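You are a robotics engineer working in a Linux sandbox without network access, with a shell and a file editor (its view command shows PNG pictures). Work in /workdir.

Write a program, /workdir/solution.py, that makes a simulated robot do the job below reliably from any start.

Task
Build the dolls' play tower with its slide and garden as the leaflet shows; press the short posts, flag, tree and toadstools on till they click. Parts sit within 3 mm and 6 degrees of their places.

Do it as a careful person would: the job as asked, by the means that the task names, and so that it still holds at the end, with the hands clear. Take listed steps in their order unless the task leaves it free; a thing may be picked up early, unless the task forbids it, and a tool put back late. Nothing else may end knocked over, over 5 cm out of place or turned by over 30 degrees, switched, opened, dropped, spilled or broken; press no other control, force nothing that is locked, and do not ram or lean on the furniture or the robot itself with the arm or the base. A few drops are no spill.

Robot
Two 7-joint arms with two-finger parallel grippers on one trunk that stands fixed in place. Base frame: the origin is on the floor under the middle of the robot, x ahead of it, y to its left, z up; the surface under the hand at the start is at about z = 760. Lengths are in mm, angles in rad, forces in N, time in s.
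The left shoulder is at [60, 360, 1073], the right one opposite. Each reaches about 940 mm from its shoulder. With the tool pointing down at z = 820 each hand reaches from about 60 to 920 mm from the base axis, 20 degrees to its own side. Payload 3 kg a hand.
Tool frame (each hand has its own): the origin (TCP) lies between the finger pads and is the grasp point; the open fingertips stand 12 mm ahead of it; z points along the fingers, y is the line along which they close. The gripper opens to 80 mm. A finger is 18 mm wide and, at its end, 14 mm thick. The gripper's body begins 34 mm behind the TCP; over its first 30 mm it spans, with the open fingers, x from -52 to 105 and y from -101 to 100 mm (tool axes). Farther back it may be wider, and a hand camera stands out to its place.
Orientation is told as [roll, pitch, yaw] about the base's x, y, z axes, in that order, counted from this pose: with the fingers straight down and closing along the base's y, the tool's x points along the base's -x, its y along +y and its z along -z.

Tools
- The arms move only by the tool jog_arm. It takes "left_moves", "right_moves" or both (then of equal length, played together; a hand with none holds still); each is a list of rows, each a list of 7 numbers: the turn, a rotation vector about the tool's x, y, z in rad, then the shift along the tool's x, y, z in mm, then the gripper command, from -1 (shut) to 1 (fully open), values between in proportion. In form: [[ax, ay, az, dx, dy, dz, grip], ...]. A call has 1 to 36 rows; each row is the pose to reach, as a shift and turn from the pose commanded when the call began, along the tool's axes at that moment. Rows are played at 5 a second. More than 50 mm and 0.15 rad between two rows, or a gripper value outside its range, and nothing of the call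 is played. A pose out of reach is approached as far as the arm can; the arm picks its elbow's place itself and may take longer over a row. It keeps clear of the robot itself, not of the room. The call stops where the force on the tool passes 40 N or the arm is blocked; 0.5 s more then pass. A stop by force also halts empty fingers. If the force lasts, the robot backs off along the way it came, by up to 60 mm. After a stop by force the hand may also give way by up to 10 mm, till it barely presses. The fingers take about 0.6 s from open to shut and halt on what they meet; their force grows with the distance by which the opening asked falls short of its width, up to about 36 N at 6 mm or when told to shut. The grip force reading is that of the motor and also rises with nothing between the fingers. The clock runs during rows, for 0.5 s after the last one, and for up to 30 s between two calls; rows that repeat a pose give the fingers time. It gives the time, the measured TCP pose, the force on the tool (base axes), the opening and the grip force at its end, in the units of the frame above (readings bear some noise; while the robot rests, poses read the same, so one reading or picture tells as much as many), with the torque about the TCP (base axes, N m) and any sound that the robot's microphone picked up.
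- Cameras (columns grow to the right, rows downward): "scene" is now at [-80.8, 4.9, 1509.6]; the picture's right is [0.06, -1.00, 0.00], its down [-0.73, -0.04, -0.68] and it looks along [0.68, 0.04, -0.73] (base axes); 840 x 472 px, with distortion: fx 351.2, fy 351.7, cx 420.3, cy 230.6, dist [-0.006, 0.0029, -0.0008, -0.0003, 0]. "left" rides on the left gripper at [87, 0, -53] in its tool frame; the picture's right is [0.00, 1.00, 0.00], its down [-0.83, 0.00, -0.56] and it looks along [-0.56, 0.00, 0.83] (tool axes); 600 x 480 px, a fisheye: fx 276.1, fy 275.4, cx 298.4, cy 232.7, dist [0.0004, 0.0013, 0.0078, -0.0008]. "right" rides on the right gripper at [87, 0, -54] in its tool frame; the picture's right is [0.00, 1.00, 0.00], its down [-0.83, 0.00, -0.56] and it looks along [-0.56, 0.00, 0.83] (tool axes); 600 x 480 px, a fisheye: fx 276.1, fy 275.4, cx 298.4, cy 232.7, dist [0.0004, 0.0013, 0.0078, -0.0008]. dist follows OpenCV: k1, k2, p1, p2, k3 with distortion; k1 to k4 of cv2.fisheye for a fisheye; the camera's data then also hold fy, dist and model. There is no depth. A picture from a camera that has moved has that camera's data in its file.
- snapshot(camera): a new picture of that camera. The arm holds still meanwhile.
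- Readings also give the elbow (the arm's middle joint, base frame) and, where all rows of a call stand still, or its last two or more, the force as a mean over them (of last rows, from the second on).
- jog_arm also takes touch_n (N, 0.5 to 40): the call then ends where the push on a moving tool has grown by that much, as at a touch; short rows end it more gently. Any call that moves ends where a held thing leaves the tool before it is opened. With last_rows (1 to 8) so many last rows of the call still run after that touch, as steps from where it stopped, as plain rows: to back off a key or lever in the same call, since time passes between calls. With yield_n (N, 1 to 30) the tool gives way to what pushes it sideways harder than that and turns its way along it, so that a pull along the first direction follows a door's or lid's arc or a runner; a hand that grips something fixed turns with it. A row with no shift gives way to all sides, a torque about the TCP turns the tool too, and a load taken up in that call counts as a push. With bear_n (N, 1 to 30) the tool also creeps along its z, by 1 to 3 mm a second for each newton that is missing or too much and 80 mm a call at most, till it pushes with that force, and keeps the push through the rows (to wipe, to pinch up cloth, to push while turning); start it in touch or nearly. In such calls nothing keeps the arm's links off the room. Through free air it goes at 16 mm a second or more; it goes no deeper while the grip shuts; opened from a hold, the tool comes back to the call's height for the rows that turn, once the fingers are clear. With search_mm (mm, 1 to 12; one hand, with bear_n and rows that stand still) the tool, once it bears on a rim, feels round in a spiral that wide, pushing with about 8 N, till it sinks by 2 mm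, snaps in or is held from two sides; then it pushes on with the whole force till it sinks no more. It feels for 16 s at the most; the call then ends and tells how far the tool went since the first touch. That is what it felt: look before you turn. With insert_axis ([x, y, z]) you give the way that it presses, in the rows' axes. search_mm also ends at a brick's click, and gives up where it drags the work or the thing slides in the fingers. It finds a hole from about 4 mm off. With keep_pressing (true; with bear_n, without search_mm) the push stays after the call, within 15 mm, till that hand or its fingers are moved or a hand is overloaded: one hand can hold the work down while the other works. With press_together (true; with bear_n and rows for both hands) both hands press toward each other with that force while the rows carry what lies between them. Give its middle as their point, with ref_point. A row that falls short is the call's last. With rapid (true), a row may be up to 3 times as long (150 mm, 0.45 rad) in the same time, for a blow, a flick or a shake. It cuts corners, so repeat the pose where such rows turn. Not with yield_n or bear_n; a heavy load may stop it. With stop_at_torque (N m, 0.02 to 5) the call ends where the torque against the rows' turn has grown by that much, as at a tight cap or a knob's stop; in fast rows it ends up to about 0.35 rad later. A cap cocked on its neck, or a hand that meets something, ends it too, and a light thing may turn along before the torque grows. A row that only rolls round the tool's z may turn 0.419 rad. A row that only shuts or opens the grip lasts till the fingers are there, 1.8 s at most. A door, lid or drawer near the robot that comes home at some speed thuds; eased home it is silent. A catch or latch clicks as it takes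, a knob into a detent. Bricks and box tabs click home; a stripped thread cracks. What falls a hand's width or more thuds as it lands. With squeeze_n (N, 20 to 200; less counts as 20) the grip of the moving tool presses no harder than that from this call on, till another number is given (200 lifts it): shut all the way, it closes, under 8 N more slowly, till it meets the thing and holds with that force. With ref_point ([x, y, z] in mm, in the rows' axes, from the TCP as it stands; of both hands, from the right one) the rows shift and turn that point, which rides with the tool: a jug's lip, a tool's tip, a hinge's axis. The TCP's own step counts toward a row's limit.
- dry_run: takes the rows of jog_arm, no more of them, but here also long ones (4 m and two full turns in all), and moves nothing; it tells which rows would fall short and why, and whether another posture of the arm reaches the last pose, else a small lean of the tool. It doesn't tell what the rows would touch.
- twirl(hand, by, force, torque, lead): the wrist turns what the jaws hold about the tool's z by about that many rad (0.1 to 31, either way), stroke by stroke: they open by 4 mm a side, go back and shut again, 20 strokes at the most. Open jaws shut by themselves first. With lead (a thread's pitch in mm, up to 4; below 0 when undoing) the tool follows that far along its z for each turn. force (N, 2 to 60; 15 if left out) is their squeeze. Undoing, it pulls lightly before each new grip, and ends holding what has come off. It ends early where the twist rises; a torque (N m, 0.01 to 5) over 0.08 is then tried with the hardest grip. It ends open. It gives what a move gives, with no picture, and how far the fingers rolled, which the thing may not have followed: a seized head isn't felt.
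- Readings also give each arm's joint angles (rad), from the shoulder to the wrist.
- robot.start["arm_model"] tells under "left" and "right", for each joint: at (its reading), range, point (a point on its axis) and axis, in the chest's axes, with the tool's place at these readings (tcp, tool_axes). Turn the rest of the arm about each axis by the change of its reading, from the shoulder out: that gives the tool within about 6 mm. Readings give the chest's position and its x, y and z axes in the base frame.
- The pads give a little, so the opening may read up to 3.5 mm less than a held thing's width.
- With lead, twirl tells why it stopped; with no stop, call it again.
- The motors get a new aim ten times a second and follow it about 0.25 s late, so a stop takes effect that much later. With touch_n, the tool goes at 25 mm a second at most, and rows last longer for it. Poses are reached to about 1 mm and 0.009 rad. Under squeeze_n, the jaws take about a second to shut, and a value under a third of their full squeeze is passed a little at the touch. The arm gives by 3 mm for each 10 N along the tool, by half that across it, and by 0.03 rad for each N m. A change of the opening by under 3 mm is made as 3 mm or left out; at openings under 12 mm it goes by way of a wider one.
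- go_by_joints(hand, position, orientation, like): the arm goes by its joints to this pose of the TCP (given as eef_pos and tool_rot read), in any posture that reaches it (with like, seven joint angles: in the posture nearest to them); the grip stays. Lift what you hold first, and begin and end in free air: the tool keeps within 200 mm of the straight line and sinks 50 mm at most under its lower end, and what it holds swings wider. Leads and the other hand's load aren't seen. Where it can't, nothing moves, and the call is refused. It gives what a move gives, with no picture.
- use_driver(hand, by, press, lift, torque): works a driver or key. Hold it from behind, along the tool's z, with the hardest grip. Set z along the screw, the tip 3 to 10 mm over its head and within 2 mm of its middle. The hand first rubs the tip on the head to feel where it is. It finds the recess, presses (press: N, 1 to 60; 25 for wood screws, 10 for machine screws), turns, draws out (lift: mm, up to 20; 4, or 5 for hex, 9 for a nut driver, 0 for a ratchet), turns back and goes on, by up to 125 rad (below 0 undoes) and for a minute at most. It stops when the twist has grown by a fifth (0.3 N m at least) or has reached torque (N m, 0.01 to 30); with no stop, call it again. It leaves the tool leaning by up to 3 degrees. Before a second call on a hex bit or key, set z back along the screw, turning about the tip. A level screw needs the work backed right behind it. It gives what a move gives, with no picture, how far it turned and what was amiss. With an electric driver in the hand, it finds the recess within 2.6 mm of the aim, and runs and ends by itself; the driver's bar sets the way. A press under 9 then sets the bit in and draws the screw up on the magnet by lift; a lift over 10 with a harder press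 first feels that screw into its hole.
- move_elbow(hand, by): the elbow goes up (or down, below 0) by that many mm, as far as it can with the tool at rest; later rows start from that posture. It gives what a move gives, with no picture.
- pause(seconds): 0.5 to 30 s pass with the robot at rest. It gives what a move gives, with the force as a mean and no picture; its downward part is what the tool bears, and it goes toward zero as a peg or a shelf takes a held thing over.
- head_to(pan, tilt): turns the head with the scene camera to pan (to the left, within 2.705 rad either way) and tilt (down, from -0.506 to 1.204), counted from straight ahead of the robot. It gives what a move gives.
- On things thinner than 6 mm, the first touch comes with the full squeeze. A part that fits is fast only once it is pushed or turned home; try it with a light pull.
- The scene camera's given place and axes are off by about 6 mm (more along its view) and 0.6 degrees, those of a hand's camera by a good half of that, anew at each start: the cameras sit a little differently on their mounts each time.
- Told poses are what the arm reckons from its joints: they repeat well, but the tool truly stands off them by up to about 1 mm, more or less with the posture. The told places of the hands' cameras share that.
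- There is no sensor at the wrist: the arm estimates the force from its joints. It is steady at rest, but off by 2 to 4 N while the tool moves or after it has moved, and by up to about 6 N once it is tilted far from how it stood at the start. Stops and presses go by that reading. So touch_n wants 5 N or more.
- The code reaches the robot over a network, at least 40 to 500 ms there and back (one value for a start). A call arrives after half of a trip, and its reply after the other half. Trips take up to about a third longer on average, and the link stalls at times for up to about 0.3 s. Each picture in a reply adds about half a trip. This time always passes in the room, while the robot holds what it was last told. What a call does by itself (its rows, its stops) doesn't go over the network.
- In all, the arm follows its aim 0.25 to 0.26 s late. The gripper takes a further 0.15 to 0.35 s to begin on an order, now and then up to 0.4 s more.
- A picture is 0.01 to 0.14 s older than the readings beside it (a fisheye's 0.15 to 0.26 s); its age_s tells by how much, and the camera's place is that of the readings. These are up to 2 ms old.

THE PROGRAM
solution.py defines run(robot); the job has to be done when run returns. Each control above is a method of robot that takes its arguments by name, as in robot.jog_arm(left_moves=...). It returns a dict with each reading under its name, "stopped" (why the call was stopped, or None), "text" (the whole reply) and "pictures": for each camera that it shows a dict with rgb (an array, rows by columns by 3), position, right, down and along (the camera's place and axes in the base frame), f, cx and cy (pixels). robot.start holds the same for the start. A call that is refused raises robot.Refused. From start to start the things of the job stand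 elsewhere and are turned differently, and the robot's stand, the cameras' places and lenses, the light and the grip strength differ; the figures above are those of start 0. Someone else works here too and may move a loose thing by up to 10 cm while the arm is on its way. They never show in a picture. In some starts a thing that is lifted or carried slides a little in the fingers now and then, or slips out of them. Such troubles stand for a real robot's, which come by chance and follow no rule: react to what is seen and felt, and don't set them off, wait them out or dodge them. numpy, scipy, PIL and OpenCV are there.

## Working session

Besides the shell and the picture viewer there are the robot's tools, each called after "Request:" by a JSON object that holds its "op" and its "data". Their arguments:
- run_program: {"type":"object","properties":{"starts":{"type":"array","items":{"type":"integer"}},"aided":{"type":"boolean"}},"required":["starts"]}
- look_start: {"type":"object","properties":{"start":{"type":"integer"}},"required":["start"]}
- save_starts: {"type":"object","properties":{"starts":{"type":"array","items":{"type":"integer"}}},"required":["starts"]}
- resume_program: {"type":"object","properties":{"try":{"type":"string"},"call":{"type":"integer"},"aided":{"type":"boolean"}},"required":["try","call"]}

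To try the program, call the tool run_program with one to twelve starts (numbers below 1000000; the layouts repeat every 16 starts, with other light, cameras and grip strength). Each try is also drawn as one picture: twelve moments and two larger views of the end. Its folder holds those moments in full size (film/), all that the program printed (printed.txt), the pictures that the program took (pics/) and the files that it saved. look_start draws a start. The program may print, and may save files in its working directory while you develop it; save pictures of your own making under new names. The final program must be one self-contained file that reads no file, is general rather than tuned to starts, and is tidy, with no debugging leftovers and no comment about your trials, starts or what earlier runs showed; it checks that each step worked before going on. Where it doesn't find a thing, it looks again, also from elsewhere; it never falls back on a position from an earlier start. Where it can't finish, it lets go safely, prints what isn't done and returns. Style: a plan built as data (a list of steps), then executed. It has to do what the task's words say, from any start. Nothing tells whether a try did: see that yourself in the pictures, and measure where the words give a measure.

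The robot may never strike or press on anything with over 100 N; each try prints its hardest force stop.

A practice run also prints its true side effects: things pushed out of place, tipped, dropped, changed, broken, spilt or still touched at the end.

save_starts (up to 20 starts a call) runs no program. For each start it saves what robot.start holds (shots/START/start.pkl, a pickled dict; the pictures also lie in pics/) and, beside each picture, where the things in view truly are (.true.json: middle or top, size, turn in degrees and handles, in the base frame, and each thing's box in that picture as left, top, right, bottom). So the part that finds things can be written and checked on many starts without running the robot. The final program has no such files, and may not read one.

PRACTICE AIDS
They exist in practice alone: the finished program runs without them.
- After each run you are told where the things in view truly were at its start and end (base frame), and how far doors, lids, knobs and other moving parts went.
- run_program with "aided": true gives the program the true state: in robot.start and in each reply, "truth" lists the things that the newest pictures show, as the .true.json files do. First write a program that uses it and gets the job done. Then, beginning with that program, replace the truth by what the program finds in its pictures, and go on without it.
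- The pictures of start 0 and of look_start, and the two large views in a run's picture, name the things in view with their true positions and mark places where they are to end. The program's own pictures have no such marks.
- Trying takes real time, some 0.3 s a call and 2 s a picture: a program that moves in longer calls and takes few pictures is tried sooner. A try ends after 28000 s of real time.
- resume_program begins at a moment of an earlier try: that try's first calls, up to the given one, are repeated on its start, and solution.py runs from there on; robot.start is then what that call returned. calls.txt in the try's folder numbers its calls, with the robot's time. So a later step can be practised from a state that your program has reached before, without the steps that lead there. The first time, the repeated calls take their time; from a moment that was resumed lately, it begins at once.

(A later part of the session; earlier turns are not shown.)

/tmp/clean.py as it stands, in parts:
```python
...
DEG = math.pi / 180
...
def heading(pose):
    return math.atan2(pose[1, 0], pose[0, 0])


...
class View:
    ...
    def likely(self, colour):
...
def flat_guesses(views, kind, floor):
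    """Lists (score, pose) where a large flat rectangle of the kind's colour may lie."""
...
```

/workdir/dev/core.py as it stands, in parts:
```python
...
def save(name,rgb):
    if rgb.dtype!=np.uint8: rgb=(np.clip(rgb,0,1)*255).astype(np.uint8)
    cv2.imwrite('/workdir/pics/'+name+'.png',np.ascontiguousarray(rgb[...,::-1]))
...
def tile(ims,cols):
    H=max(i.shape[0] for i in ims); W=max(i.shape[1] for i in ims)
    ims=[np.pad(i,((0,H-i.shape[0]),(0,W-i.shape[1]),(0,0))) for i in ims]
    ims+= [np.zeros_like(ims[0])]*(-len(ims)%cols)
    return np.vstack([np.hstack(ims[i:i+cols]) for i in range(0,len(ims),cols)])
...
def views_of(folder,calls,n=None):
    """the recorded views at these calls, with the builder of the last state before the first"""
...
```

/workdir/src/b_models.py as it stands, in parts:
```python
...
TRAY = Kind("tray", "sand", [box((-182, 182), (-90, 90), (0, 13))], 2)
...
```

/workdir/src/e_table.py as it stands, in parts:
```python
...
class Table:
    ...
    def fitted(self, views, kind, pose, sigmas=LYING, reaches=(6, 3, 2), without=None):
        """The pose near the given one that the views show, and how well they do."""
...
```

```bash
cd /workdir; cat src/h_hands.py
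```

```text
# ---------------------------------------------------------------------------
# Taking a part and setting it down
# ---------------------------------------------------------------------------

# How far a part may sit from its pose in the hand: as taken, after it has sunk or swung too, and with the fingers open.
AS_TAKEN = (1, 0.7, 0.8, 0.01, 0.012, 0.03)
SUNK = (1.5, 0.7, 8, 0.01, 0.02, 0.03)
SWUNG = (3, 0.7, 6, 0.02, 0.25, 0.05)
CLINGING = (5, 5, 3, 0.03, 0.03, 0.03)
SWINGS = [(0, 0, z, 0, angle, 0) for z in (0, -10) for angle in (0, 0.35, -0.35, 0.7, -0.7)]
# How far the plate, and the parts that take another, may show from their poses.
PLATE_SEEN = (4, 4, 0.5, 0.002, 0.002, 0.03)
HOST_SEEN = (1.5, 1.5, 0.5, 0.004, 0.004, 0.02)
# Places to try round a seat: toward the camera, where it judges worst, and across.
PECKS = [(0, 0, 0)] + [(sign * x, sign * y, 0) for x, y in ((1.8, 0), (0.9, 1.4), (0.9, -1.4), (3.6, 0), (2.7, 1.4), (2.7, -1.4))
                       for sign in (1, -1)]
IN_SEAT = 3.5
CLICK_FORCES = (18, 27, 33)
# After so many setbacks in one grip, a part is just laid down.
HOPELESS = 4
CLOSE_VIEWS = [(0, 0, 170), (-85, 5, 170), (-170, 5, 170)]


@dataclass
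class Hold:
    """A part between the fingers."""
    arm: Arm
    part: Thing
    grip: Grip
    inside: np.ndarray        # the part's pose in the tool's frame
    taken: np.ndarray         # that pose when it was taken, or when it was last seen to have slid
    setbacks: int = 0

    @property
    def pose(self):
        return self.arm.pose @ self.inside

    @property
    def width(self):
        return self.grip.pinch.width

    @property
    def load(self):
        return apply(self.inside, self.part.kind.solid.surface[::3])

    @property
    def firm(self):
        """Whether the fingers still stand as far apart as the part is wide."""
        return self.arm.width > max(self.width - 4, 0.5 * self.width)

    def tool_for(self, seat, height):
        """The tool's pose at which the part stands at a height over a seat."""
        return shift(z=height) @ aligned(self.part.kind, seat, self.pose) @ inverse(self.inside)


class Handler(Surveyor):
    """Picks and places parts under the eye of the hand's camera."""

    aim = None                # the reach that a hand is on its way to

    def approach(self, part, reach):
        """Brings the open hand to a part, measuring on the way where it lies."""
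        table, arm, self.aim = self.table, reach.arm, reach
        part.pose = reach.part
        relative = inverse(part.pose) @ reach.tool
        self.call_up(arm)
        arm.opening = reach.grip.opening
        ready = reach.tool @ STAND_OFF
        way = Planner(table).way_up(arm, ready, ready[2, 3] + 60, arm.opening)
        self.travel(arm, way.pop())
        views = [self.look(arm)]
        table.review(views[-1], table.things)
        arm.ease(way + [part.pose @ relative @ STAND_OFF])
        views.append(self.look(arm))
        table.review(views[-1], [part])
        pose, result = table.fitted(views, part.kind, part.pose, (3, 3, 0.6, 0.003, 0.003, 0.1), (6, 3, 2), part)
        trace("part", result.values.round(2), round(result.share, 2), round(result.filled, 2), round(result.matched))
        if not result.good:
            part.lost = True
            raise Trouble(f"the {part.kind.name} does not show clearly")
        part.pose = aligned(part.kind, pose, reach.part)
        tool = part.pose @ relative
        arm.ease([tool @ shift(z=-36), tool], 8)

    def pick(self, part, take):
        arm, grip = take.arm, take.grip
        self.approach(part, take)
        arm.grip(0)
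        if abs(arm.width + 0.5 - grip.pinch.width) > min(3.5, 0.6 * grip.pinch.width):
            raise Trouble(f"the fingers shut to {arm.width:.1f} mm")
        x, _, z = apply(inverse(arm.pose) @ part.pose, grip.pinch.point) - apply(inverse(grip.tool), grip.pinch.point)
        inside = shift(x, 0, z) @ inverse(grip.tool)
        self.hold, part.clicked, part.laid_out = Hold(arm, part, grip, inside, inside), False, False

    def snatch(self, part, take):
        """Takes a part by whatever comes between the pads, which serves only to lay it down elsewhere."""
        arm = take.arm
        self.approach(part, take)
        arm.grip(0)
        if arm.width < 1.5:
            raise Trouble("the fingers shut on nothing")
        inside = inverse(arm.pose) @ part.pose
        self.hold = Hold(arm, part, replace(take.grip, pinch=Pinch((0, 0, 0), arm.width + 0.5)), inside, inside, HOPELESS)

    def lift(self):
        hold = self.hold
        hold.part.pose = hold.pose
        hold.arm.ease([shift(z=self.table.depth(hold.part) + LIFT) @ hold.arm.pose], 8)

    def inspect_hold(self, view):
        """Measures how the part sits between the fingers."""
        hold, kind = self.hold, self.hold.part.kind
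        to_camera = inverse(view.pose) @ view.tool
        sights = self.table.sights([view], kind, view.tool @ hold.inside, hold.part)

        def inside(values):
            return hold.taken @ hold.grip.frame @ nudge(values) @ inverse(hold.grip.frame)

        def fitted(sigmas, reaches, start=None):
            return fit(sights, lambda values: [to_camera @ inside(values)] * len(sights), sigmas, reaches, start, 0.6)

        result = firm = fitted(AS_TAKEN, (6, 3, 2))
        for sigmas, start in [(SUNK, None)] + [(SWUNG, start) for start in SWINGS]:
            if start is None or not result.sure and (kind is not RAILING or not result.good):
                other = fitted(sigmas, (30, 14, 6, 3, 2), start)
                if (other.against(result.values) > 8 + 2 * result.against(other.values)
                        and other.share > max(result.share - 0.03, min(2 * firm.share, 0.55)) and other.filled > result.filled - 0.1):
                    result = other
        trace("hold", *[f"{r.values[:3].round(1)} {(r.values[3:] / DEG).round(1)} {r.share:.2f} {r.filled:.2f} {r.matched:.0f}" for r in [firm] + [result] * (result is not firm)], "SLID" * (result is not firm))
        if not hold.firm or result.share < 0.28:
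            raise Trouble("the part is not seen between the fingers")
        hold.inside = inside(result.values)
        if result is not firm:
            hold.taken = hold.inside
        hold.part.pose = hold.pose

    def measure_plate(self, views):
        """Brings the plate's pose up to date. Gives the shift by which the views show it off that level pose."""
        table = self.table
        table.review(views[-1], [table.plate])
        pose, result = table.fitted(views, PLATE, table.plate.pose, PLATE_SEEN, (10, 5, 3, 2))
        trace("plate", result.values[:3], result.values[3:] / DEG, round(result.share, 2), round(result.matched))
        if not result.good and result.sought > 80 and table.plate.miss(views[-1]):
            raise Changed("the plate is not where it was")
        if not result.good or result.sought < 80:
            return np.eye(4)
        table.move_plate(pose)
        return pose @ inverse(table.plate.pose)

    def find_seat(self, views, step):
        """Where the part has to go, as the plate and the parts that take it show in the views."""
        table = self.table
        seat = self.measure_plate(views) @ table.seat(step)
        sights, poses = [], []
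        for host in table.parts:
            if host.step and host.kind is step.host:
                found = table.sights(views, host.kind, host.pose, host)
                sights += found
                poses += [inverse(table.seat(step)) @ host.pose] * len(found)
        if not sights:
            return seat

        def poses_at(values):
            return [inverse(sight[0].pose) @ seat @ nudge(values) @ pose for sight, pose in zip(sights, poses)]

        result = fit(sights, poses_at, HOST_SEEN, (10, 6, 3, 2))
        trace("host", result.values[:3], result.values[3:] / DEG, round(result.share, 2), round(result.matched))
        return seat @ nudge(result.values)

    def carry(self, move):
        """Brings the held part to just over its goal, measuring both on the way. Gives the goal's pose."""
        hold, step, self.aim = self.hold, move.step, move.put
        arm, kind, travel = hold.arm, hold.part.kind, move.travel
        ready = shift(z=travel + LIFT) @ move.put.tool
        way = Planner(self.table, hold.part).way_up(arm, ready, ready[2, 3] + 35, hold.width, hold.load)
        self.travel(arm, way[-1])
        views, goal = [], move.put.part
        for height in (None, travel + LIFT, travel + 4):
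            if height:
                arm.ease([hold.tool_for(goal, height)], 12)
            views = views[-1:] + [self.look(arm)]
            self.inspect_hold(views[-1])
            if not height:
                self.table.review(views[-1], self.others())
            if step:
                goal = self.find_seat(views, step)
            trace("off", (hold.pose - goal)[:3, 3], round(offset_between(kind, goal, hold.pose)[1] / DEG, 1))
            tool = hold.tool_for(goal, 0)
            if not arm.reaches(tool) or Planner(self.table, hold.part).room(arm, tool, hold.grip.opening)[0] < -2:
                raise Changed("the part has slid, so that the hand has no room")
        return goal

    def line_up(self, seat, height):
        """Brings the held part exactly over a seat, coming down to it each time so that the joints rest alike."""
        hold = self.hold
        for _ in range(3):
            goal = hold.tool_for(seat, height)
            if np.linalg.norm((hold.pose - seat)[:2, 3]) < 0.35 and angle_between(goal, hold.arm.pose) < 0.007:
                break
            hold.arm.move([shift(z=5) @ goal, goal], 10)
        trace("lined", (hold.pose - seat)[:3, 3], round(angle_between(goal, hold.arm.pose) / DEG, 1))

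    def sink(self, seat):
        """Lowers the held part till it touches. Gives its height over the seat."""
        hold = self.hold
        hold.arm.push(-UP * (max((hold.pose - seat)[2, 3], 0) + 6), 6)
        trace("sunk", (hold.pose - seat)[:3, 3], hold.arm.force)
        return (hold.pose - seat)[2, 3]

    def feel(self, seat, radius):
        """Lets the held part, which is in touch, feel round for its way in. Gives its height over the seat."""
        arm = self.hold.arm
        arm.play([arm.pose] * 2, bear_n=10, search_mm=radius, insert_axis=[float(v) for v in -arm.pose[2, :3]])
        trace("search", radius, (self.hold.pose - seat)[:3, 3], arm.reply["stopped"])
        return self.sink(seat)

    def insert(self, seat, travel):
        """Lets the held part down into its seat; where it meets a rim, tries round about and then feels for it."""
        arm, lowest, highest = self.hold.arm, math.inf, travel
        across = turn(z=heading(arm.pose))
        for peck in PECKS:
            self.line_up(shift(*apply(across, peck)) @ seat, travel + 4)
            height = self.sink(seat)
            highest = max(highest, height)
            home = IN_SEAT + min(highest - travel, 4)
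            if home < height < lowest - 0.4:
                lowest = height
                arm.press(12)
                height = self.sink(seat)
                if home < height < highest - 1.2:
                    height = self.feel(seat, 2)
            if height < home:
                return
        self.line_up(seat, travel + 4)
        if self.sink(seat) > home and self.feel(seat, 5) > home:
            raise Trouble("the part does not go in")

    def click(self, arm, heard_before):
        """Presses harder and harder till a click is heard. Tells whether one was."""
        for force in CLICK_FORCES:
            if arm.clicks == heard_before:
                z0 = arm.pose[2, 3]; trace("press", force)
                arm.press(force)
                trace("pressed", round(arm.pose[2, 3] - z0, 1), arm.force)
        return arm.clicks > heard_before

    def release(self):
        """Opens the fingers and draws them back; if the part comes along, grips it again. Gives a view from there."""
        hold, self.hold = self.hold, None
        arm, part = hold.arm, hold.part
        arm.grip(hold.grip.opening)
        arm.ease([arm.pose @ STAND_OFF])
        view = self.look(arm)
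        _, stayed = self.table.fitted([view], part.kind, part.pose, SEATED, without=part)
        _, came = self.table.fitted([view], part.kind, hold.pose, CLINGING, (24, 12, 6, 3, 2), part)
        trace("released", *[f"{r.share:.2f} {r.filled:.2f} {r.matched:.0f}" for r in (stayed, came)])
        if came.good and came.score > stayed.score and not part.clicked:
            arm.grip(0)
            if hold.firm:
                self.hold = hold
                raise Changed(f"the {part.kind.name} clings to a finger")
            arm.grip(hold.grip.opening)
        return view

    def place(self, move):
        hold, step = self.hold, move.step
        arm, part = hold.arm, hold.part
        goal, heard_before = self.carry(move), arm.clicks
        if move.travel:
            self.insert(goal, move.travel)
        else:
            self.sink(goal)
        if step and step.clicks:
            part.clicked = self.click(arm, heard_before)
        elif step:
            arm.press(9)
        part.pose, part.doubt = aligned(part.kind, goal, hold.pose), 2.0
        view = self.release()
        if step:
            self.check_seat(part, step, arm, [view, self.look_across(arm, part)])
        elif lean(goal) > 0.01:
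            part.lost = part.laid_out = True
        else:
            self.table.review(view, [part])

    def misplaced(self, views, placed):
        """Measures the (part, step) pairs that should be in their seats. Lists the parts that are seen not to be."""
        table, found = self.table, []
        offset = self.measure_plate(views)
        for part, step in placed:
            seat = aligned(part.kind, table.seat(step), part.pose)
            _, result = table.fitted(views, part.kind, offset @ seat, SEATED, (14, 8, 4, 2), part)
            trace("placed", step.name, result.values[:3], result.values[3:] / DEG, round(result.share, 2), round(result.filled, 2), round(result.matched), "plate", table.plate.pose[:3, 3])
            shows = result.good or part.clicked and result.filled > 0.6
            shown = replace(part, pose=varied(part.kind, seat, result.values), lost=not shows)
            if result.sought > 60 and not table.sits(shown, step):
                found.append(part)
        return found

    def check_seat(self, part, step, arm, views):
        """Makes sure that a part sits in its seat: by these views, or else by more from all round."""
        table = self.table
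        part.pose = aligned(part.kind, table.seat(step), part.pose)
        if self.misplaced(views, [(part, step)]):
            views = self.look_round(arm, part.middle, CLOSE_VIEWS)
            if self.misplaced(views, [(part, step)]):
                pose, result = table.fitted(views, part.kind, part.pose, ANYHOW, (16, 8, 4, 2), part)
                part.step, part.pose, part.lost = None, pose, not result.good
                raise Trouble(f"the {part.kind.name} does not sit in its place")
        part.pose = aligned(part.kind, table.seat(step), part.pose)

    def look_across(self, arm, part):
        """A view of a part that the hand has just left, from a quarter turn round."""
        spin = arm.spin(arm.pose) / DEG
        return self.look_round(arm, part.middle, [(spin - math.copysign(85, spin + 45), 5, 170)])[0]

    def press_home(self, part, step):
        """Presses with the fingertips on a part that stands in its seat but has not clicked."""
        planner = Planner(self.table, part)
        reaches = [planner.reach(arm, grip, part.kind, part.pose, LIFT) for arm in self.arms for grip in presses(part.kind)]
        reach = min(filter(None, reaches), key=lambda reach: reach.cost + reach.grip.cost, default=None)
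        if not reach:
            raise Trouble(f"no hand can press on the {part.kind.name}")
        arm, heard_before = reach.arm, reach.arm.clicks
        self.approach(part, reach)
        arm.push(-UP * 14, 6)
        part.clicked = self.click(arm, heard_before)
        arm.ease([arm.pose @ STAND_OFF])
        self.check_seat(part, step, arm, [self.look(arm), self.look_across(arm, part)])

    def lay_down(self):
        """Lays the held part on a bare piece of the table, leaning the hand where that helps to right it."""
        hold, table = self.hold, self.table
        arm, part = hold.arm, hold.part
        planner, held = Planner(table, part), np.vstack([hold.load, *hand_corners(hold.width)])
        options = []
        for tilt in np.arange(-30, 61, 15) * DEG:
            attitude = turn(y=-tilt) @ FINGERS_DOWN
            lowest = apply(attitude, held)[:, 2].min()
            fall = apply(attitude, hold.load)[:, 2].min() - lowest
            merit = 8 * lean(part.kind.toppled(attitude @ hold.inside)) + fall / 4 + abs(tilt)
            for (cost, spot), yaw in product(table.free_spots(part)[:5], np.arange(8) * math.pi / 4):
                pose = turn(z=yaw) @ attitude
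                pose[:3, 3] = spot - [*apply(pose @ hold.inside, part.kind.solid.middle)[:2], lowest - 5]
                options.append((merit + cost + planner.strain(arm, pose, hold.grip.opening, 50, math.inf), pose))
        cost, pose = min(options, key=lambda option: option[0], default=(math.inf, None))
        if cost < math.inf:
            self.travel(arm, shift(z=50) @ pose)
        arm.touch(arm.path([shift(z=table.height - 10 - apply(arm.pose, held)[:, 2].min()) @ arm.pose], 3.0), 6)
        part.pose, part.lost, part.laid_out = hold.pose, True, False
        self.release()

    def recover(self, trouble):
        """Brings the hand that was at work into a safe state and sees what has become of the things near it."""
        hold, aim, self.aim = self.hold, self.aim, None
        if aim and not isinstance(trouble, Changed) and LEFT_THE_TOOL not in str(trouble):
            aim.arm.failures.append(aim.tool)
            if hold:
                hold.setbacks += 1
        if hold:
            hold.arm.grip(0)
            if hold.firm:
                self.lift()
                return
            self.hold, part = None, hold.part
            part.pose, part.lost = shift(z=self.table.height - hold.pose[2, 3]) @ hold.pose, True
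        if aim:
            arm = aim.arm
            arm.grip(aim.grip.opening)
            if min(Planner(self.table).room(arm, arm.pose, arm.opening)) < 12:
                arm.ease([arm.pose @ STAND_OFF])
            self.table.review(self.look(arm), self.others())
```

```bash
cd /workdir; cat src/i_builder.py; cat dev/core.py; cat dev/rec.py
```

```text
# ---------------------------------------------------------------------------
# Carrying out the plan
# ---------------------------------------------------------------------------

DETOUR_COST = 3.5
AWKWARD_COST, WORST_COST = 35.0, 60.0
ATTEMPTS = 16
FINAL_VIEWS = [(0, -10, 260), (75, 0, 260), (-85, 0, 260), (-170, 5, 260)]


class Stuck(Exception):
    """The job cannot go on."""


class Builder(Handler):
    """Chooses the moves for each step and sees them through."""

    def loose(self, kind=None):
        return [part for part in self.table.parts if not (part.step or part.lost) and kind in (None, part.kind)]

    def open_steps(self):
        return [step for step in PLAN if not any(part.step is step for part in self.table.parts)]

    def set_aside(self, part, bound, away_from=None):
        """The best move that stands a part where it can be taken to its seat later, or None."""
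        table, best, steps = self.table, None, self.open_steps()
        step = next(step for step in steps if step.kind is part.kind)
        now, later = Planner(table, part), Planner(table, part, ahead=steps[:steps.index(step)])
        for cost, stand, depth in table.stands(part):
            if distance(stand, part.pose) < 15 or (away_from is not None and distance(stand, away_from) < 140):
                continue
            move = now.transfer(self.arms, part, stand, depth, bound - cost)
            onward = move and later.transfer(self.arms, Thing(part.kind, stand), table.seat(step), step.travel,
                                             bound - cost - move.cost)
            if onward:
                best = move
                best.cost = bound = cost + move.cost + onward.cost
        return best

    def forward(self, part, step, bound):
        """The best move that brings a part to its seat, or else to a stand on the way there, or None."""
        move = Planner(self.table, part).transfer(self.arms, part, self.table.seat(step), step.travel, bound)
        if move:
            move.step, bound = step, move.cost
        return bound > DETOUR_COST and self.set_aside(part, bound - DETOUR_COST) or move

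    def make_way(self, part, step, bound):
        """The best move that sets aside another part which is in the way of this one, or None."""
        best, seat = None, self.table.seat(step)
        for other in self.loose():
            if other is not part and min(distance(other.pose, part.pose), distance(other.pose, seat)) < 140:
                freed = Planner(self.table, part, other).transfer(self.arms, part, seat, step.travel, bound)
                move = freed and self.set_aside(other, bound - freed.cost, part.pose)
                if move:
                    best = move
                    best.cost = bound = move.cost + freed.cost
        return best

    def lay_out(self, part, step):
        """The move that lays a part in the open, righted as far as may be and so that it can be taken on, or None."""
        planner = Planner(self.table, part)
        moves = list(islice(planner.lay_outs(self.arms, part), 8))
        for move in moves:
            rest = shift(*apply(move.put.part, part.kind.solid.middle)[:2], self.table.height) @ part.kind.toppled(move.put.part)
            if self.forward(Thing(part.kind, rest), step, AWKWARD_COST):
                return move
        if moves:
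            return moves[0]
        take = planner.grab(self.arms, part)
        if take:
            return Move(part, take, None, take.cost, 0.0)
        gaps = {other: part.kind.solid.gap(apply(inverse(part.pose) @ other.pose, other.kind.solid.surface)).min()
                for other in self.loose() if other is not part}
        neighbours = sorted((other for other in gaps if gaps[other] < 40), key=gaps.get)
        return next(filter(None, (self.set_aside(other, WORST_COST, part.pose) for other in neighbours)), None)

    def next_move(self, step):
        """The move that does the step, or one that leads up to it."""
        best, bound, parts = None, WORST_COST, self.loose(step.kind)
        for plan, extra in ((self.forward, 0), (self.make_way, DETOUR_COST)):
            for part in parts:
                move = bound > extra and plan(part, step, bound - extra)
                if move:
                    best, bound = move, move.cost + (0 if move.step else DETOUR_COST)
        for part in parts:
            if bound > AWKWARD_COST and (not best or lean(part.pose) > 0.1 and not part.laid_out):
                best = self.lay_out(part, step) or best
        if not best:
            for part in parts:
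                part.lost = True
            raise Trouble("no hand can bring the part to its place")
        return best

    def onward_move(self, step):
        """The move that brings the held part to its seat or else aside, in the grip that it has now, or None."""
        table, hold = self.table, self.hold
        part, best, bound = hold.part, None, WORST_COST
        goals = [(DETOUR_COST + 6 + cost, stand, depth, None) for cost, stand, depth in table.stands(part) if hold.setbacks < HOPELESS]
        if part.kind is step.kind and hold.setbacks < HOPELESS - 1:
            goals.insert(0, (0.0, table.seat(step), step.travel, step))
        planner, grip = Planner(table, part), replace(hold.grip, tool=inverse(hold.inside))
        for cost, goal, travel, its_step in goals:
            put = planner.reach(hold.arm, grip, part.kind, goal, travel + LIFT, bound - cost)
            if put:
                bound = cost + put.cost
                best = Move(part, None, put, bound, travel, its_step)
        return best

    def find_lost(self, kind):
        """Looks once for each thing that has gone missing, and again for those that are needed now."""
        for thing in sorted(self.table.things, key=lambda thing: (thing.kind is not PLATE, thing.kind is not kind)):
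            needed = thing.kind is PLATE or (thing.kind is kind and not self.loose(kind))
            while thing.lost and (thing.kind is PLATE or not self.hold) and thing.searches < (2 if needed else 1):
                self.find(thing)
        if self.table.plate.lost or not (self.hold or self.loose(kind)):
            raise Stuck(f"the {PLATE.name if self.table.plate.lost else kind.name} is not to be found")

    def advance(self, step):
        """Does the next thing that the step needs."""
        self.find_lost(step.kind)
        seated = [part for part in self.loose(step.kind) if self.table.sits(part, step)]
        if self.hold:
            move = self.onward_move(step)
            trace("=>", move and move.step and move.step.name, move and round(move.cost, 1))
            self.place(move) if move else self.lay_down()
        elif not seated:
            move = self.next_move(step)
            trace("==", move.part.kind.name, move.step and move.step.name, move.take.arm.name, round(math.acos(-move.take.tool[2, 2]) / DEG), move.put and round(math.acos(-move.put.tool[2, 2]) / DEG), move.put and move.take.grip.pinch.point, round(move.cost, 1))
            self.pick(move.part, move.take) if move.put else self.snatch(move.part, move.take)
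            self.lift()
            self.place(move) if move.put else self.lay_down()
        else:
            part = seated[0]
            for _ in range(2):
                if step.clicks and not part.clicked:
                    self.press_home(part, step)
            part.step, part.pose = step, aligned(part.kind, self.table.seat(step), part.pose)
        self.aim = None

    def carry_out(self, step):
        for _ in range(ATTEMPTS):
            if step not in self.open_steps():
                return
            try:
                self.advance(step)
            except Trouble as trouble:
                print(f"{step.name}: {trouble}")
                trace("TROUBLE", trouble)
                with suppress(Trouble):
                    self.recover(trouble)
        if step in self.open_steps():
            raise Stuck(f"{step.name} did not work")

    def inspect(self):
        """Looks at the tower from all round and opens again the steps whose parts are out of place."""
        table = self.table
        middle = table.plate.middle + 70 * UP
        arm = self.nearest_arm(middle)
        with suppress(Changed):
            for part in self.misplaced(self.look_round(arm, middle, FINAL_VIEWS), [(part, part.step) for part in table.parts]):
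                if part.kind is not SANDPIT and all(step.host is not part.kind for step in PLAN):
                    with suppress(Trouble):
                        self.check_seat(part, part.step, arm, self.look_round(arm, part.middle, CLOSE_VIEWS[:2]))

    def finish(self):
        """Lets go of what is held and takes the hands clear."""
        with suppress(Trouble):
            if self.hold:
                self.lay_down()
        for arm in sorted(self.arms, key=lambda arm: -abs(arm.pose[1, 3])):
            with suppress(Trouble):
                self.park(arm)


def run(robot):
    builder = Builder(robot)
    try:
        builder.prepare()
        for _ in range(2):
            for step in PLAN:
                builder.carry_out(step)
            builder.inspect()
            if not builder.open_steps():
                break
    except (Trouble, Stuck) as trouble:
        print(f"Stopped: {trouble}")
    builder.finish()
    undone = [step.name for step in builder.open_steps()]
    print(f"Not done: {', '.join(undone)}" if undone else "The play tower is built.")
import glob,pickle,sys,os,json,time
for _f in sorted(glob.glob('/workdir/src/[a-y]_*.py')):
    exec(compile(open(_f).read(),_f,'exec'))
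class FakeRobot:
    class Refused(Exception): pass
    def __init__(s,start): s.start=start
def save(name,rgb):
    if rgb.dtype!=np.uint8: rgb=(np.clip(rgb,0,1)*255).astype(np.uint8)
    cv2.imwrite('/workdir/pics/'+name+'.png',np.ascontiguousarray(rgb[...,::-1]))
def overlay(view,items,k=4,pad=14,size=None,flip=True,whole=False):
    """items: (shape, pose in camera frame)"""
    px=np.vstack([view.pixels(apply(T,s.outline(inverse(T)[:3,3],2000)[0])) for s,T in items]+[np.zeros((0,2))])
    px=px[(np.abs(px)<2000).all(1)]
    if whole or not len(px): lo=np.zeros(2);hi=view.size
    else: lo=np.maximum(px.min(0)-pad,0).astype(int); hi=np.minimum(px.max(0)+pad,view.size).astype(int)
    if size:
        k=min(size[0]/(hi-lo)[0],size[1]/(hi-lo)[1]); c=(lo+hi)/2; W,H=size
    else:
        c=(lo+hi)/2; W,H=((hi-lo)*k).astype(int)
    M=np.array([[k,0,W/2-k*c[0]],[0,k,H/2-k*c[1]]])
    if flip: M=np.array([[-k,0,W/2+k*c[0]],[0,-k,H/2+k*c[1]]])
    im=(np.clip(cv2.warpAffine(view.rgb,M,(int(W),int(H)),flags=cv2.INTER_CUBIC),0,1)*255).astype(np.uint8)
    for u in px@M[:,:2].T+M[:,2]:
        cv2.circle(im,(int(round(u[0]*16)),int(round(u[1]*16))),14 if k>1.6 else 6,(255,255,0),-1,cv2.LINE_AA,4)
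    return im
def ortho(view,cam,o,ex,ey,w,h,res=5,step=10,grid=True):
    u=(np.arange(int(w*res))+.5)/res-w/2; v=h/2-(np.arange(int(h*res))+.5)/res
    P=np.asarray(o,float)+u[None,:,None]*np.asarray(ex,float)+v[:,None,None]*np.asarray(ey,float)
    im=(np.clip(cv2.remap(view.rgb,view.pixels(apply(inverse(cam),P)).astype(np.float32),None,cv2.INTER_CUBIC),0,1)*255).astype(np.uint8)
    if grid:
      for k in range(-60,61):
        x=int(round((k*step+w/2)*res-.5)); y=int(round((h/2-k*step)*res-.5))
        if 0<=x<im.shape[1]:
            im[::4,x]=(255,255,255) if k else (0,0,255); cv2.putText(im,str(k*step),(x+2,12),0,.4,(0,0,0),1)
        if 0<=y<im.shape[0]:
            im[y,::4]=(255,255,255) if k else (0,0,255); cv2.putText(im,str(k*step),(2,y-2),0,.4,(0,0,0),1)
    return im
def tile(ims,cols):
    H=max(i.shape[0] for i in ims); W=max(i.shape[1] for i in ims)
    ims=[np.pad(i,((0,H-i.shape[0]),(0,W-i.shape[1]),(0,0))) for i in ims]
    ims+= [np.zeros_like(ims[0])]*(-len(ims)%cols)
    return np.vstack([np.hstack(ims[i:i+cols]) for i in range(0,len(ims),cols)])
def truth(s):
    T={}
    for c in ['scene','left','right']:
        for t in json.load(open(f'/workdir/shots/{s}/pics/000_{c}.true.json'))['things']:
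            T[(t['name'],tuple(t['centre']))]=t
    o={}
    for t in T.values(): o.setdefault(t['name'],[]).append(t)
    return o
np.set_printoptions(precision=2,suppress=True,linewidth=160)
class Replay:
    class Refused(Exception): pass
    class End(BaseException): pass
    def __init__(s,folder,stop=None):
        f=glob.glob(f'/workdir/runs/{folder}/rec.pkl')[0]
        s.start,s.log=pickle.load(open(f,'rb')); s.n=0; s.stop=stop
    def __getattr__(s,name):
        def call(**kw):
            if s.n>=len(s.log) or s.n==s.stop: raise s.End()
            nm,k,rep=s.log[s.n]; s.n+=1
            if nm!=name: print('replay diverged at',s.n,nm,name); raise s.End()
            if isinstance(rep,tuple): raise s.Refused(rep[1])
            rep=dict(rep)
            if rep.get('pictures'): rep['pictures']={c:{**p,'rgb':cv2.imdecode(p['rgb'],1)} for c,p in rep['pictures'].items()}
            return rep
        return call
class _U(pickle.Unpickler):
    def persistent_load(s,p):
        K={k.name:k for k in [k for k,_ in KIT]+[TRAY,PLATE]}
        return {'kind':lambda n:K[n],'step':lambda n:[x for x in PLAN if x.name==n][0],'robot':lambda n:None,'cls':lambda n:globals()[n]}[p[0]](p[1])
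@cache
def _wb(folder): return {a:white_balance(p) for a,p in Replay(folder).start['pictures'].items()}
def state(folder,n,robot=None):
    b=Builder.__new__(Builder); b.__dict__.update(_U(open(glob.glob(f'/workdir/runs/{folder}/state_{n}.pkl')[0],'rb')).load())
    for a in b.arms:
        a.robot=robot
        if not hasattr(a,'white_balance'): a.white_balance=_wb(folder)[a.name]
    return b
def trace(*a): print(*a)
def tilt_of(g): return round(math.degrees(math.atan2(g.tool[2,0],-g.tool[2,2])))
def replay(folder,n,stop,show=None):
    """runs the builder on recorded replies from state n up to call stop; gives builder and the views with snapshots of hold/table"""
    R=Replay(folder); base=0
    if R.start.get('clock',1)>0.5: base=min(int(f.split('state_')[1][:-4]) for f in glob.glob(f'/workdir/runs/{folder}/state_*.pkl'))
    R.n=n-base; R.stop=stop-base; b=state(folder,n,R); seen={}; _l=Arm.look; _p=Arm.play; last=[None]
    def note():
        if last[0]:
            k,v=last[0]; seen[k]=(v,[(t.kind,t.pose.copy()) for t in b.table.things]); last[0]=None
    def look(self):
        note(); v=_l(self); last[0]=(R.n+base,v); return v
    def play(self,*a,**k):
        note(); return _p(self,*a,**k)
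    Arm.look=look; Arm.play=play
    try:
        for st in b.open_steps(): b.carry_out(st)
    except R.End: pass
    except Trouble as e: print('Trouble',e)
    finally: note(); Arm.look=_l; Arm.play=_p
    return b,seen
def shown(seen,k,names,size=(420,420),also=(),pad=25):
    v,things=seen[k]; cam=inverse(v.pose)
    c=[(np.linalg.norm(p[:3,3]-v.tool[:3,3]),kd,p) for kd,p in things if kd.name in names]
    _,kd,p=min(c,key=lambda x:x[0])
    return overlay(v,[(kd.looks[0][0],cam@p)]+[(sh,cam@things[-1][1]) for sh in also],size=size,pad=pad)
def views_of(folder,calls,n=None):
    """the recorded views at these calls, with the builder of the last state before the first"""
    ns=sorted(int(f.split('state_')[1][:-4]) for f in glob.glob(f'/workdir/runs/{folder}/state_*.pkl'))
    b=state(folder,n or max([k for k in ns if k<=calls[0]] or ns[:1])); R=Replay(folder); base=ns[0] if R.start.get('clock',1)>0.5 else 0; out=[]
    for c in calls:
        while R.log[c-1-base][0]!='snapshot': c+=1
        nm,k,rep=R.log[c-1-base]; arm=[a for a in b.arms if a.name==k['camera']][0]; p=rep['pictures'][arm.name]
        w=next((r[arm.name+'_width'] for _,_,r in R.log[c-1-base::-1] if arm.name+'_width' in r),80.)
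        v=View({**p,'rgb':cv2.imdecode(p['rgb'],1)},arm); v.tool=v.told@inverse(arm.camera); v.hand=hand_in_view(w); out.append(v)
    return b,out
def both(v,kind,pose,size=(330,330),pad=30):
    import copy
    it=[(kind.looks[0][0],inverse(v.pose)@pose)]; w=copy.copy(v); w.rgb=np.repeat(v.likely(kind.colour)[...,None],3,2)*.7
    return [overlay(v,it,size=size,pad=pad),overlay(w,it,size=size,pad=pad)]
# dev only: records replies for replay, saves the state at each step for resuming
import pickle as _pk, traceback as _tb, time as _tm, os as _os, json as _js
np.set_printoptions(precision=2,suppress=True,linewidth=200)
_R=[None]
_LOG=open('trace.txt','w')
def trace(*a): print(f'[{_R[0].base+len(_R[0].log)}]' if _R[0] else '',*a,file=_LOG,flush=True)
class _Rec:
    def __init__(s,r): s._r=r; s.start=r.start; s.Refused=r.Refused; s.log=[]; s.base=0
    def __getattr__(s,name):
        f=getattr(s._r,name)
        def call(**kw):
            try: rep=f(**kw)
            except s.Refused as e:
                s.log.append((name,kw,('refused',str(e)))); trace('REFUSED',name,e); raise
            d=dict(rep)
            if d.get('pictures'): d['pictures']={c:{**p,'rgb':cv2.imencode('.jpg',np.asarray(p['rgb']),[1,98,cv2.IMWRITE_JPEG_SAMPLING_FACTOR,cv2.IMWRITE_JPEG_SAMPLING_FACTOR_444])[1]} for c,p in d['pictures'].items()}
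            s.log.append((name,kw,d)); return rep
        return call
_KINDS={k.name:k for k in [k for k,_ in KIT]+[TRAY,PLATE]}
class _P(_pk.Pickler):
    def persistent_id(s,o):
        if isinstance(o,Kind): return ('kind',o.name)
        if isinstance(o,Step) and any(o is x for x in PLAN): return ('step',o.name)
        if isinstance(o,_Rec): return ('robot',0)
        if isinstance(o,type) and globals().get(o.__name__) is o and o.__module__==Kind.__module__: return ('cls',o.__name__)
class _U(_pk.Unpickler):
    def persistent_load(s,p):
        return {'kind':lambda n:_KINDS[n],'step':lambda n:[x for x in PLAN if x.name==n][0],'robot':lambda n:_R[0],'cls':lambda n:globals()[n]}[p[0]](p[1])
_run=run; _carry=Builder.carry_out
_CFG=_js.load(open('/workdir/dev/cfg.json'))
class _Stop(BaseException): pass
def _saving(self,step,*a):
    n=_R[0].base+len(_R[0].log)
    if step.name==_CFG.get('until'): raise _Stop()
    with open(f'state_{n}.pkl','wb') as f: _P(f).dump(self.__dict__)
    trace('state',step.name); return _carry(self,step,*a)
Builder.carry_out=_saving
def run(robot):
    r=_R[0]=_Rec(robot); t=_tm.time()
    try:
        if robot.start.get('clock',1)>0.5 and _CFG.get('state'):
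            r.base=int(_CFG['state'].split('state_')[1].split('.')[0])
            def init(self,robot):
                self.__dict__.update(_U(open(_CFG['state'],'rb')).load())
            Builder.__init__=init; Builder.prepare=lambda self:None
            def skipping(self,step,*a):
                if not any(p.step is step for p in self.table.parts): return _saving(self,step,*a)
            Builder.carry_out=skipping
        _run(r)
    except _Stop: pass
    except Exception as e: trace(_tb.format_exc()); print(repr(e))
    finally:
        _pk.dump((robot.start,r.log),open('rec.pkl','wb')); print('calls',len(r.log),'real s',round(_tm.time()-t),'cpu s',round(_tm.process_time()))
```

```bash
cd /workdir; cat dev/pics.py; head -30 runs/021_start46/trace.txt | cut -c1-200; head -24 runs/021_start46/calls.txt | cut -c1-150; ls runs/021_start46/pics | head -30
```

```text
from core import *
# pics.py FOLDER cols scale call…  : recorded pictures, turned upright
f=sys.argv[1]; cols=int(sys.argv[2]); k=float(sys.argv[3]); b,vs=views_of(f,[int(c) for c in sys.argv[4:]]); ims=[]
for c,v in zip(sys.argv[4:],vs):
    im=cv2.resize((np.clip(v.rgb[:420,60:540],0,1)*255).astype(np.uint8)[::-1,::-1],None,fx=k,fy=k,interpolation=cv2.INTER_AREA if k<1 else cv2.INTER_CUBIC); cv2.putText(im,c,(4,16),0,.6,(255,0,0),2); ims.append(im)
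save('v',tile(ims,cols))
[33] elbow left 29 [ 343.  288. 1219.] [ 317.  241. 1235.] 0.8 [ 0.09  0.89  0.6   1.24 -0.5   1.16 -2.75] [ 0.4   0.8   0.12  1.26 -0.1   1.09 -2.93]
[34] left [ 0.47  2.26 -1.77] [0.31 0.38 0.15] 0.91 [671.26  35.13 760.  ]
[48] elbow right 33 [ 346. -242. 1178.] [ 340. -234. 1183.] 0.4 [ 0.24  1.03  0.61  0.98 -0.54  1.26 -2.78] [ 0.3   1.    0.48  0.99 -0.43  1.24 -2.81]
[49] right [-0.24  0.29 -3.44] [-0.47  0.5  -0.02] 0.89 [673.27  35.32 760.01]
[57] tray [3.08 3.7  1.06 0.   0.   0.  ] 0.7 1772
[57] state sandpit
[64] elbow left 36 [ 337.  356. 1246.] [ 298.  274. 1279.] 0.9 [-0.21  0.83  0.82  1.58 -0.67  1.05 -1.16] [ 0.29  0.64  0.18  1.61 -0.14  0.92 -1.45]
[76] locate roof [809. 216. 831.] | 12 [860. 248. 789.] 87 0.15 0.39 | 5 [827. 244. 817.] 104 0.10 0.34 | 2 [821. 240. 827.] 85 0.06 0.27
[86] elbow right 35 [ 361. -359. 1200.] [ 339. -285. 1225.] 1.0 [-0.17  0.96  0.68  1.26 -0.7   0.97 -2.64] [ 0.25  0.83  0.04  1.29 -0.07  0.85 -2.92]
[87] tray [-4.83  0.71 -1.6  -0.01  0.   -0.  ] 0.75 1593
[87] locate roof [ 801. -149.  781.] | 2 [ 781. -179.  774.] 73 0.10 0.17 | 2 [ 813. -176.  778.] 84 0.09 0.22 | 1 [ 792. -181.  791.] 75 0.07 0.15
[93] elbow left 39 [ 338.  351. 1244.] [ 305.  291. 1277.] 0.5 [-0.2   0.84  0.89  1.58 -0.68  1.15  0.38] [ 0.14  0.66  0.42  1.61 -0.29  1.03  0.17]
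[98] elbow left 36 [ 332.  357. 1254.] [ 291.  276. 1288.] 0.8 [-0.22  0.8   0.85  1.68 -0.83  0.84 -2.49] [ 0.27  0.6   0.25  1.72 -0.27  0.68 -2.8 ]
[111] elbow left 30 [ 358.  266. 1168.] [ 359.  276. 1173.] 0.6 [ 0.44  1.05 -0.53  0.88  0.47  1.31  1.19] [ 0.37  1.02 -0.38  0.89  0.34  1.28  1.23]
[118] locate roof [846. 246. 811.] | 1802 [875. 316. 765.] 0 0.87 1.00 | 1498 [875. 316. 765.] 0 0.91 0.99 | 1289 [875. 316. 786.] 180 0.84 0.98
[135] locate deck [701. 257. 786.] | 27 [721. 289. 762.] 79 0.25 0.56 | 22 [719. 269. 767.] 89 0.24 0.53 | 18 [719. 278. 767.] 91 0.21 0.57
[161] locate deck [754. 253. 794.] | 12 [737. 263. 770.] 121 0.17 0.41 | 9 [741. 276. 775.] 123 0.15 0.47 | 7 [739. 274. 804.] 105 0.15 0.36
[169] elbow right 31 [ 337. -404. 1240.] [ 331. -370. 1254.] 0.4 [-0.34  0.83  0.68  1.47 -0.57  1.05 -1.23] [-0.16  0.74  0.43  1.49 -0.35  0.99 -1.34]
[172] elbow right 28 [ 330. -394. 1253.] [ 320. -351. 1270.] 0.6 [-0.31  0.77  0.65  1.59 -0.64  0.81 -2.6 ] [-0.07  0.68  0.34  1.61 -0.35  0.73 -2.76]
[173] tray [ 7.51  0.05  0.23 -0.   -0.    0.  ] 0.7 1274
[186] elbow left 31 [  48.  176. 1343.] [ -29.  282. 1377.] 0.5 [-1.23 -0.79  0.65  2.56  0.46  1.29 -0.41] [-0.62 -0.62  0.14  2.58  0.08  1.18 -0.08]
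[194] elbow right 32 [ 210. -465. 1343.] [ 169. -384. 1380.] 0.3 [-1.08  0.53  1.5   2.55 -1.05  0.62 -2.23] [-1.05  0.22  1.49  2.6  -0.62  0.4  -2.51]
[198] elbow right 51 [ -97. -551. 1286.] [ -94. -456. 1345.] 0.9 [-2.51  1.02  2.29  2.53 -0.7   1.46  0.65] [-2.85  0.78  2.51  2.56 -0.45  1.28  0.41]
[202] elbow left 37 [ 337.  347. 1246.] [ 296.  272. 1281.] 0.4 [-0.18  0.83  0.86  1.57 -0.66  1.15  0.37] [ 0.27  0.63  0.26  1.6  -0.18  1.02  0.11]
[207] elbow left 29 [ 323.  337. 1265.] [ 305.  303. 1281.] 0.4 [-0.12  0.73  0.71  1.68 -0.69  0.8  -2.56] [ 0.08  0.65  0.46  1.71 -0.45  0.72 -2.69]
[217] locate short post [606. 233. 794.] | 601 [604. 222. 765.] 0 0.86 0.98 | 450 [604. 222. 765.] 0 0.85 0.98 | 210 [604. 222. 844.] 180 0.58 0.85
[235] locate short post [614. 252. 793.] | 493 [604. 266. 765.] 0 0.80 0.99 | 365 [604. 266. 765.] 1 0.79 1.00 | 176 [604. 266. 844.] 180 0.54 0.90
[264] elbow right 30 [ -94. -456. 1345.] [ -94. -458. 1344.] 0.4 [-2.85  0.78  2.51  2.56 -0.45  1.28  0.41] [-2.85  0.78  2.5   2.56 -0.46  1.29  0.42]
[266] elbow right 34 [ 292. -195. 1234.] [ 307. -256. 1260.] 0.8 [-2.32 -0.86  2.39  1.47  0.63  1.07  1.02] [-2.66 -0.72  2.85  1.49  0.23  0.96  1.23]
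[269] elbow right 34 [ 302. -211. 1234.] [ 309. -245. 1251.] 0.5 [-2.4  -0.85  2.41  1.43  0.57  1.17 -0.29] [-2.57 -0.76  2.67  1.45  0.36  1.11 -0.19]
1 2.0 s jog_arm
2 2.2 s snapshot
3 4.8 s jog_arm
4 4.9 s snapshot
5 8.4 s jog_arm
6 11.3 s jog_arm
7 11.5 s snapshot
8 15.7 s jog_arm
9 19.8 s jog_arm
10 19.9 s snapshot
11 24.6 s jog_arm
12 24.8 s snapshot
13 27.8 s jog_arm
14 27.9 s snapshot
15 32.7 s jog_arm
16 36.2 s jog_arm
17 36.4 s snapshot
18 39.7 s jog_arm
19 43.0 s jog_arm
20 43.2 s snapshot
21 47.6 s jog_arm
22 52.7 s jog_arm
23 52.8 s snapshot
24 57.0 s jog_arm
000_left.json
000_left.png
000_right.json
000_right.png
000_scene.json
000_scene.png
002_left.json
002_left.png
004_right.json
004_right.png
008_right.json
008_right.png
012_left.json
012_left.png
015_right.json
015_right.png
017_left.json
017_left.png
021_left.json
021_left.png
025_right.json
025_right.png
030_left.json
030_left.png
032_left.json
032_left.png
035_left.json
035_left.png
037_left.json
037_left.png
```

```bash
cd /workdir/dev; cat > t60.py <<'E'
from core import *
f=sys.argv[1]
b,vs=views_of(f,[2,4,7,10,12,14,17,20],57)
for a in b.arms: a.mount=np.eye(4)
ims=[]
for v in vs:
    ims.append(cv2.resize((np.clip(v.rgb,0,1)*255).astype(np.uint8)[::-1,::-1],None,fx=.6,fy=.6,interpolation=cv2.INTER_AREA))
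    ims.append(cv2.resize((np.repeat(v.likely('sand')[...,None],3,2)*255).astype(np.uint8)[::-1,::-1],None,fx=.6,fy=.6,interpolation=cv2.INTER_AREA))
save('v',tile(ims,4))
T=Table()
for n in (2,4,6,8):
    g=flat_guesses(vs[:n],TRAY,760.)
    print(n,[(round(s,2),p[:2,3],round(heading(p)/DEG)) for s,p in g])
    for s,p in g:
        q,r=T.fitted(vs[:n],TRAY,p,reaches=(8,5,3,2)); print('   ',q[:3,3],round(r.share,2),round(r.filled,2),round(r.matched))
E
python t60.py 021_start46
```

```text
2 [(0.38, array([ 755., -210.]), 3), (0.36, array([755., 255.]), 0)]
    [ 760.45 -212.92  759.34] 0.77 0.84 655
    [761.14 254.17 760.05] 0.23 0.36 185
4 [(0.43, array([ 755., -210.]), 3), (0.38, array([755., 255.]), 0)]
    [ 761.67 -211.05  759.19] 0.63 0.87 1143
    [761.07 263.42 760.26] 0.12 0.33 198
6 [(0.44, array([ 755., -210.]), 3), (0.38, array([755., 255.]), 0)]
    [ 760.8  -210.69  760.14] 0.66 0.85 1782
    [760.43 271.29 760.65] 0.2 0.35 485
8 [(0.38, array([750., 255.]), 0), (0.44, array([ 755., -210.]), 177)]
    [759.47 273.44 759.24] 0.26 0.42 757
    [ 760.7  -210.83  760.22] 0.68 0.87 2300
```

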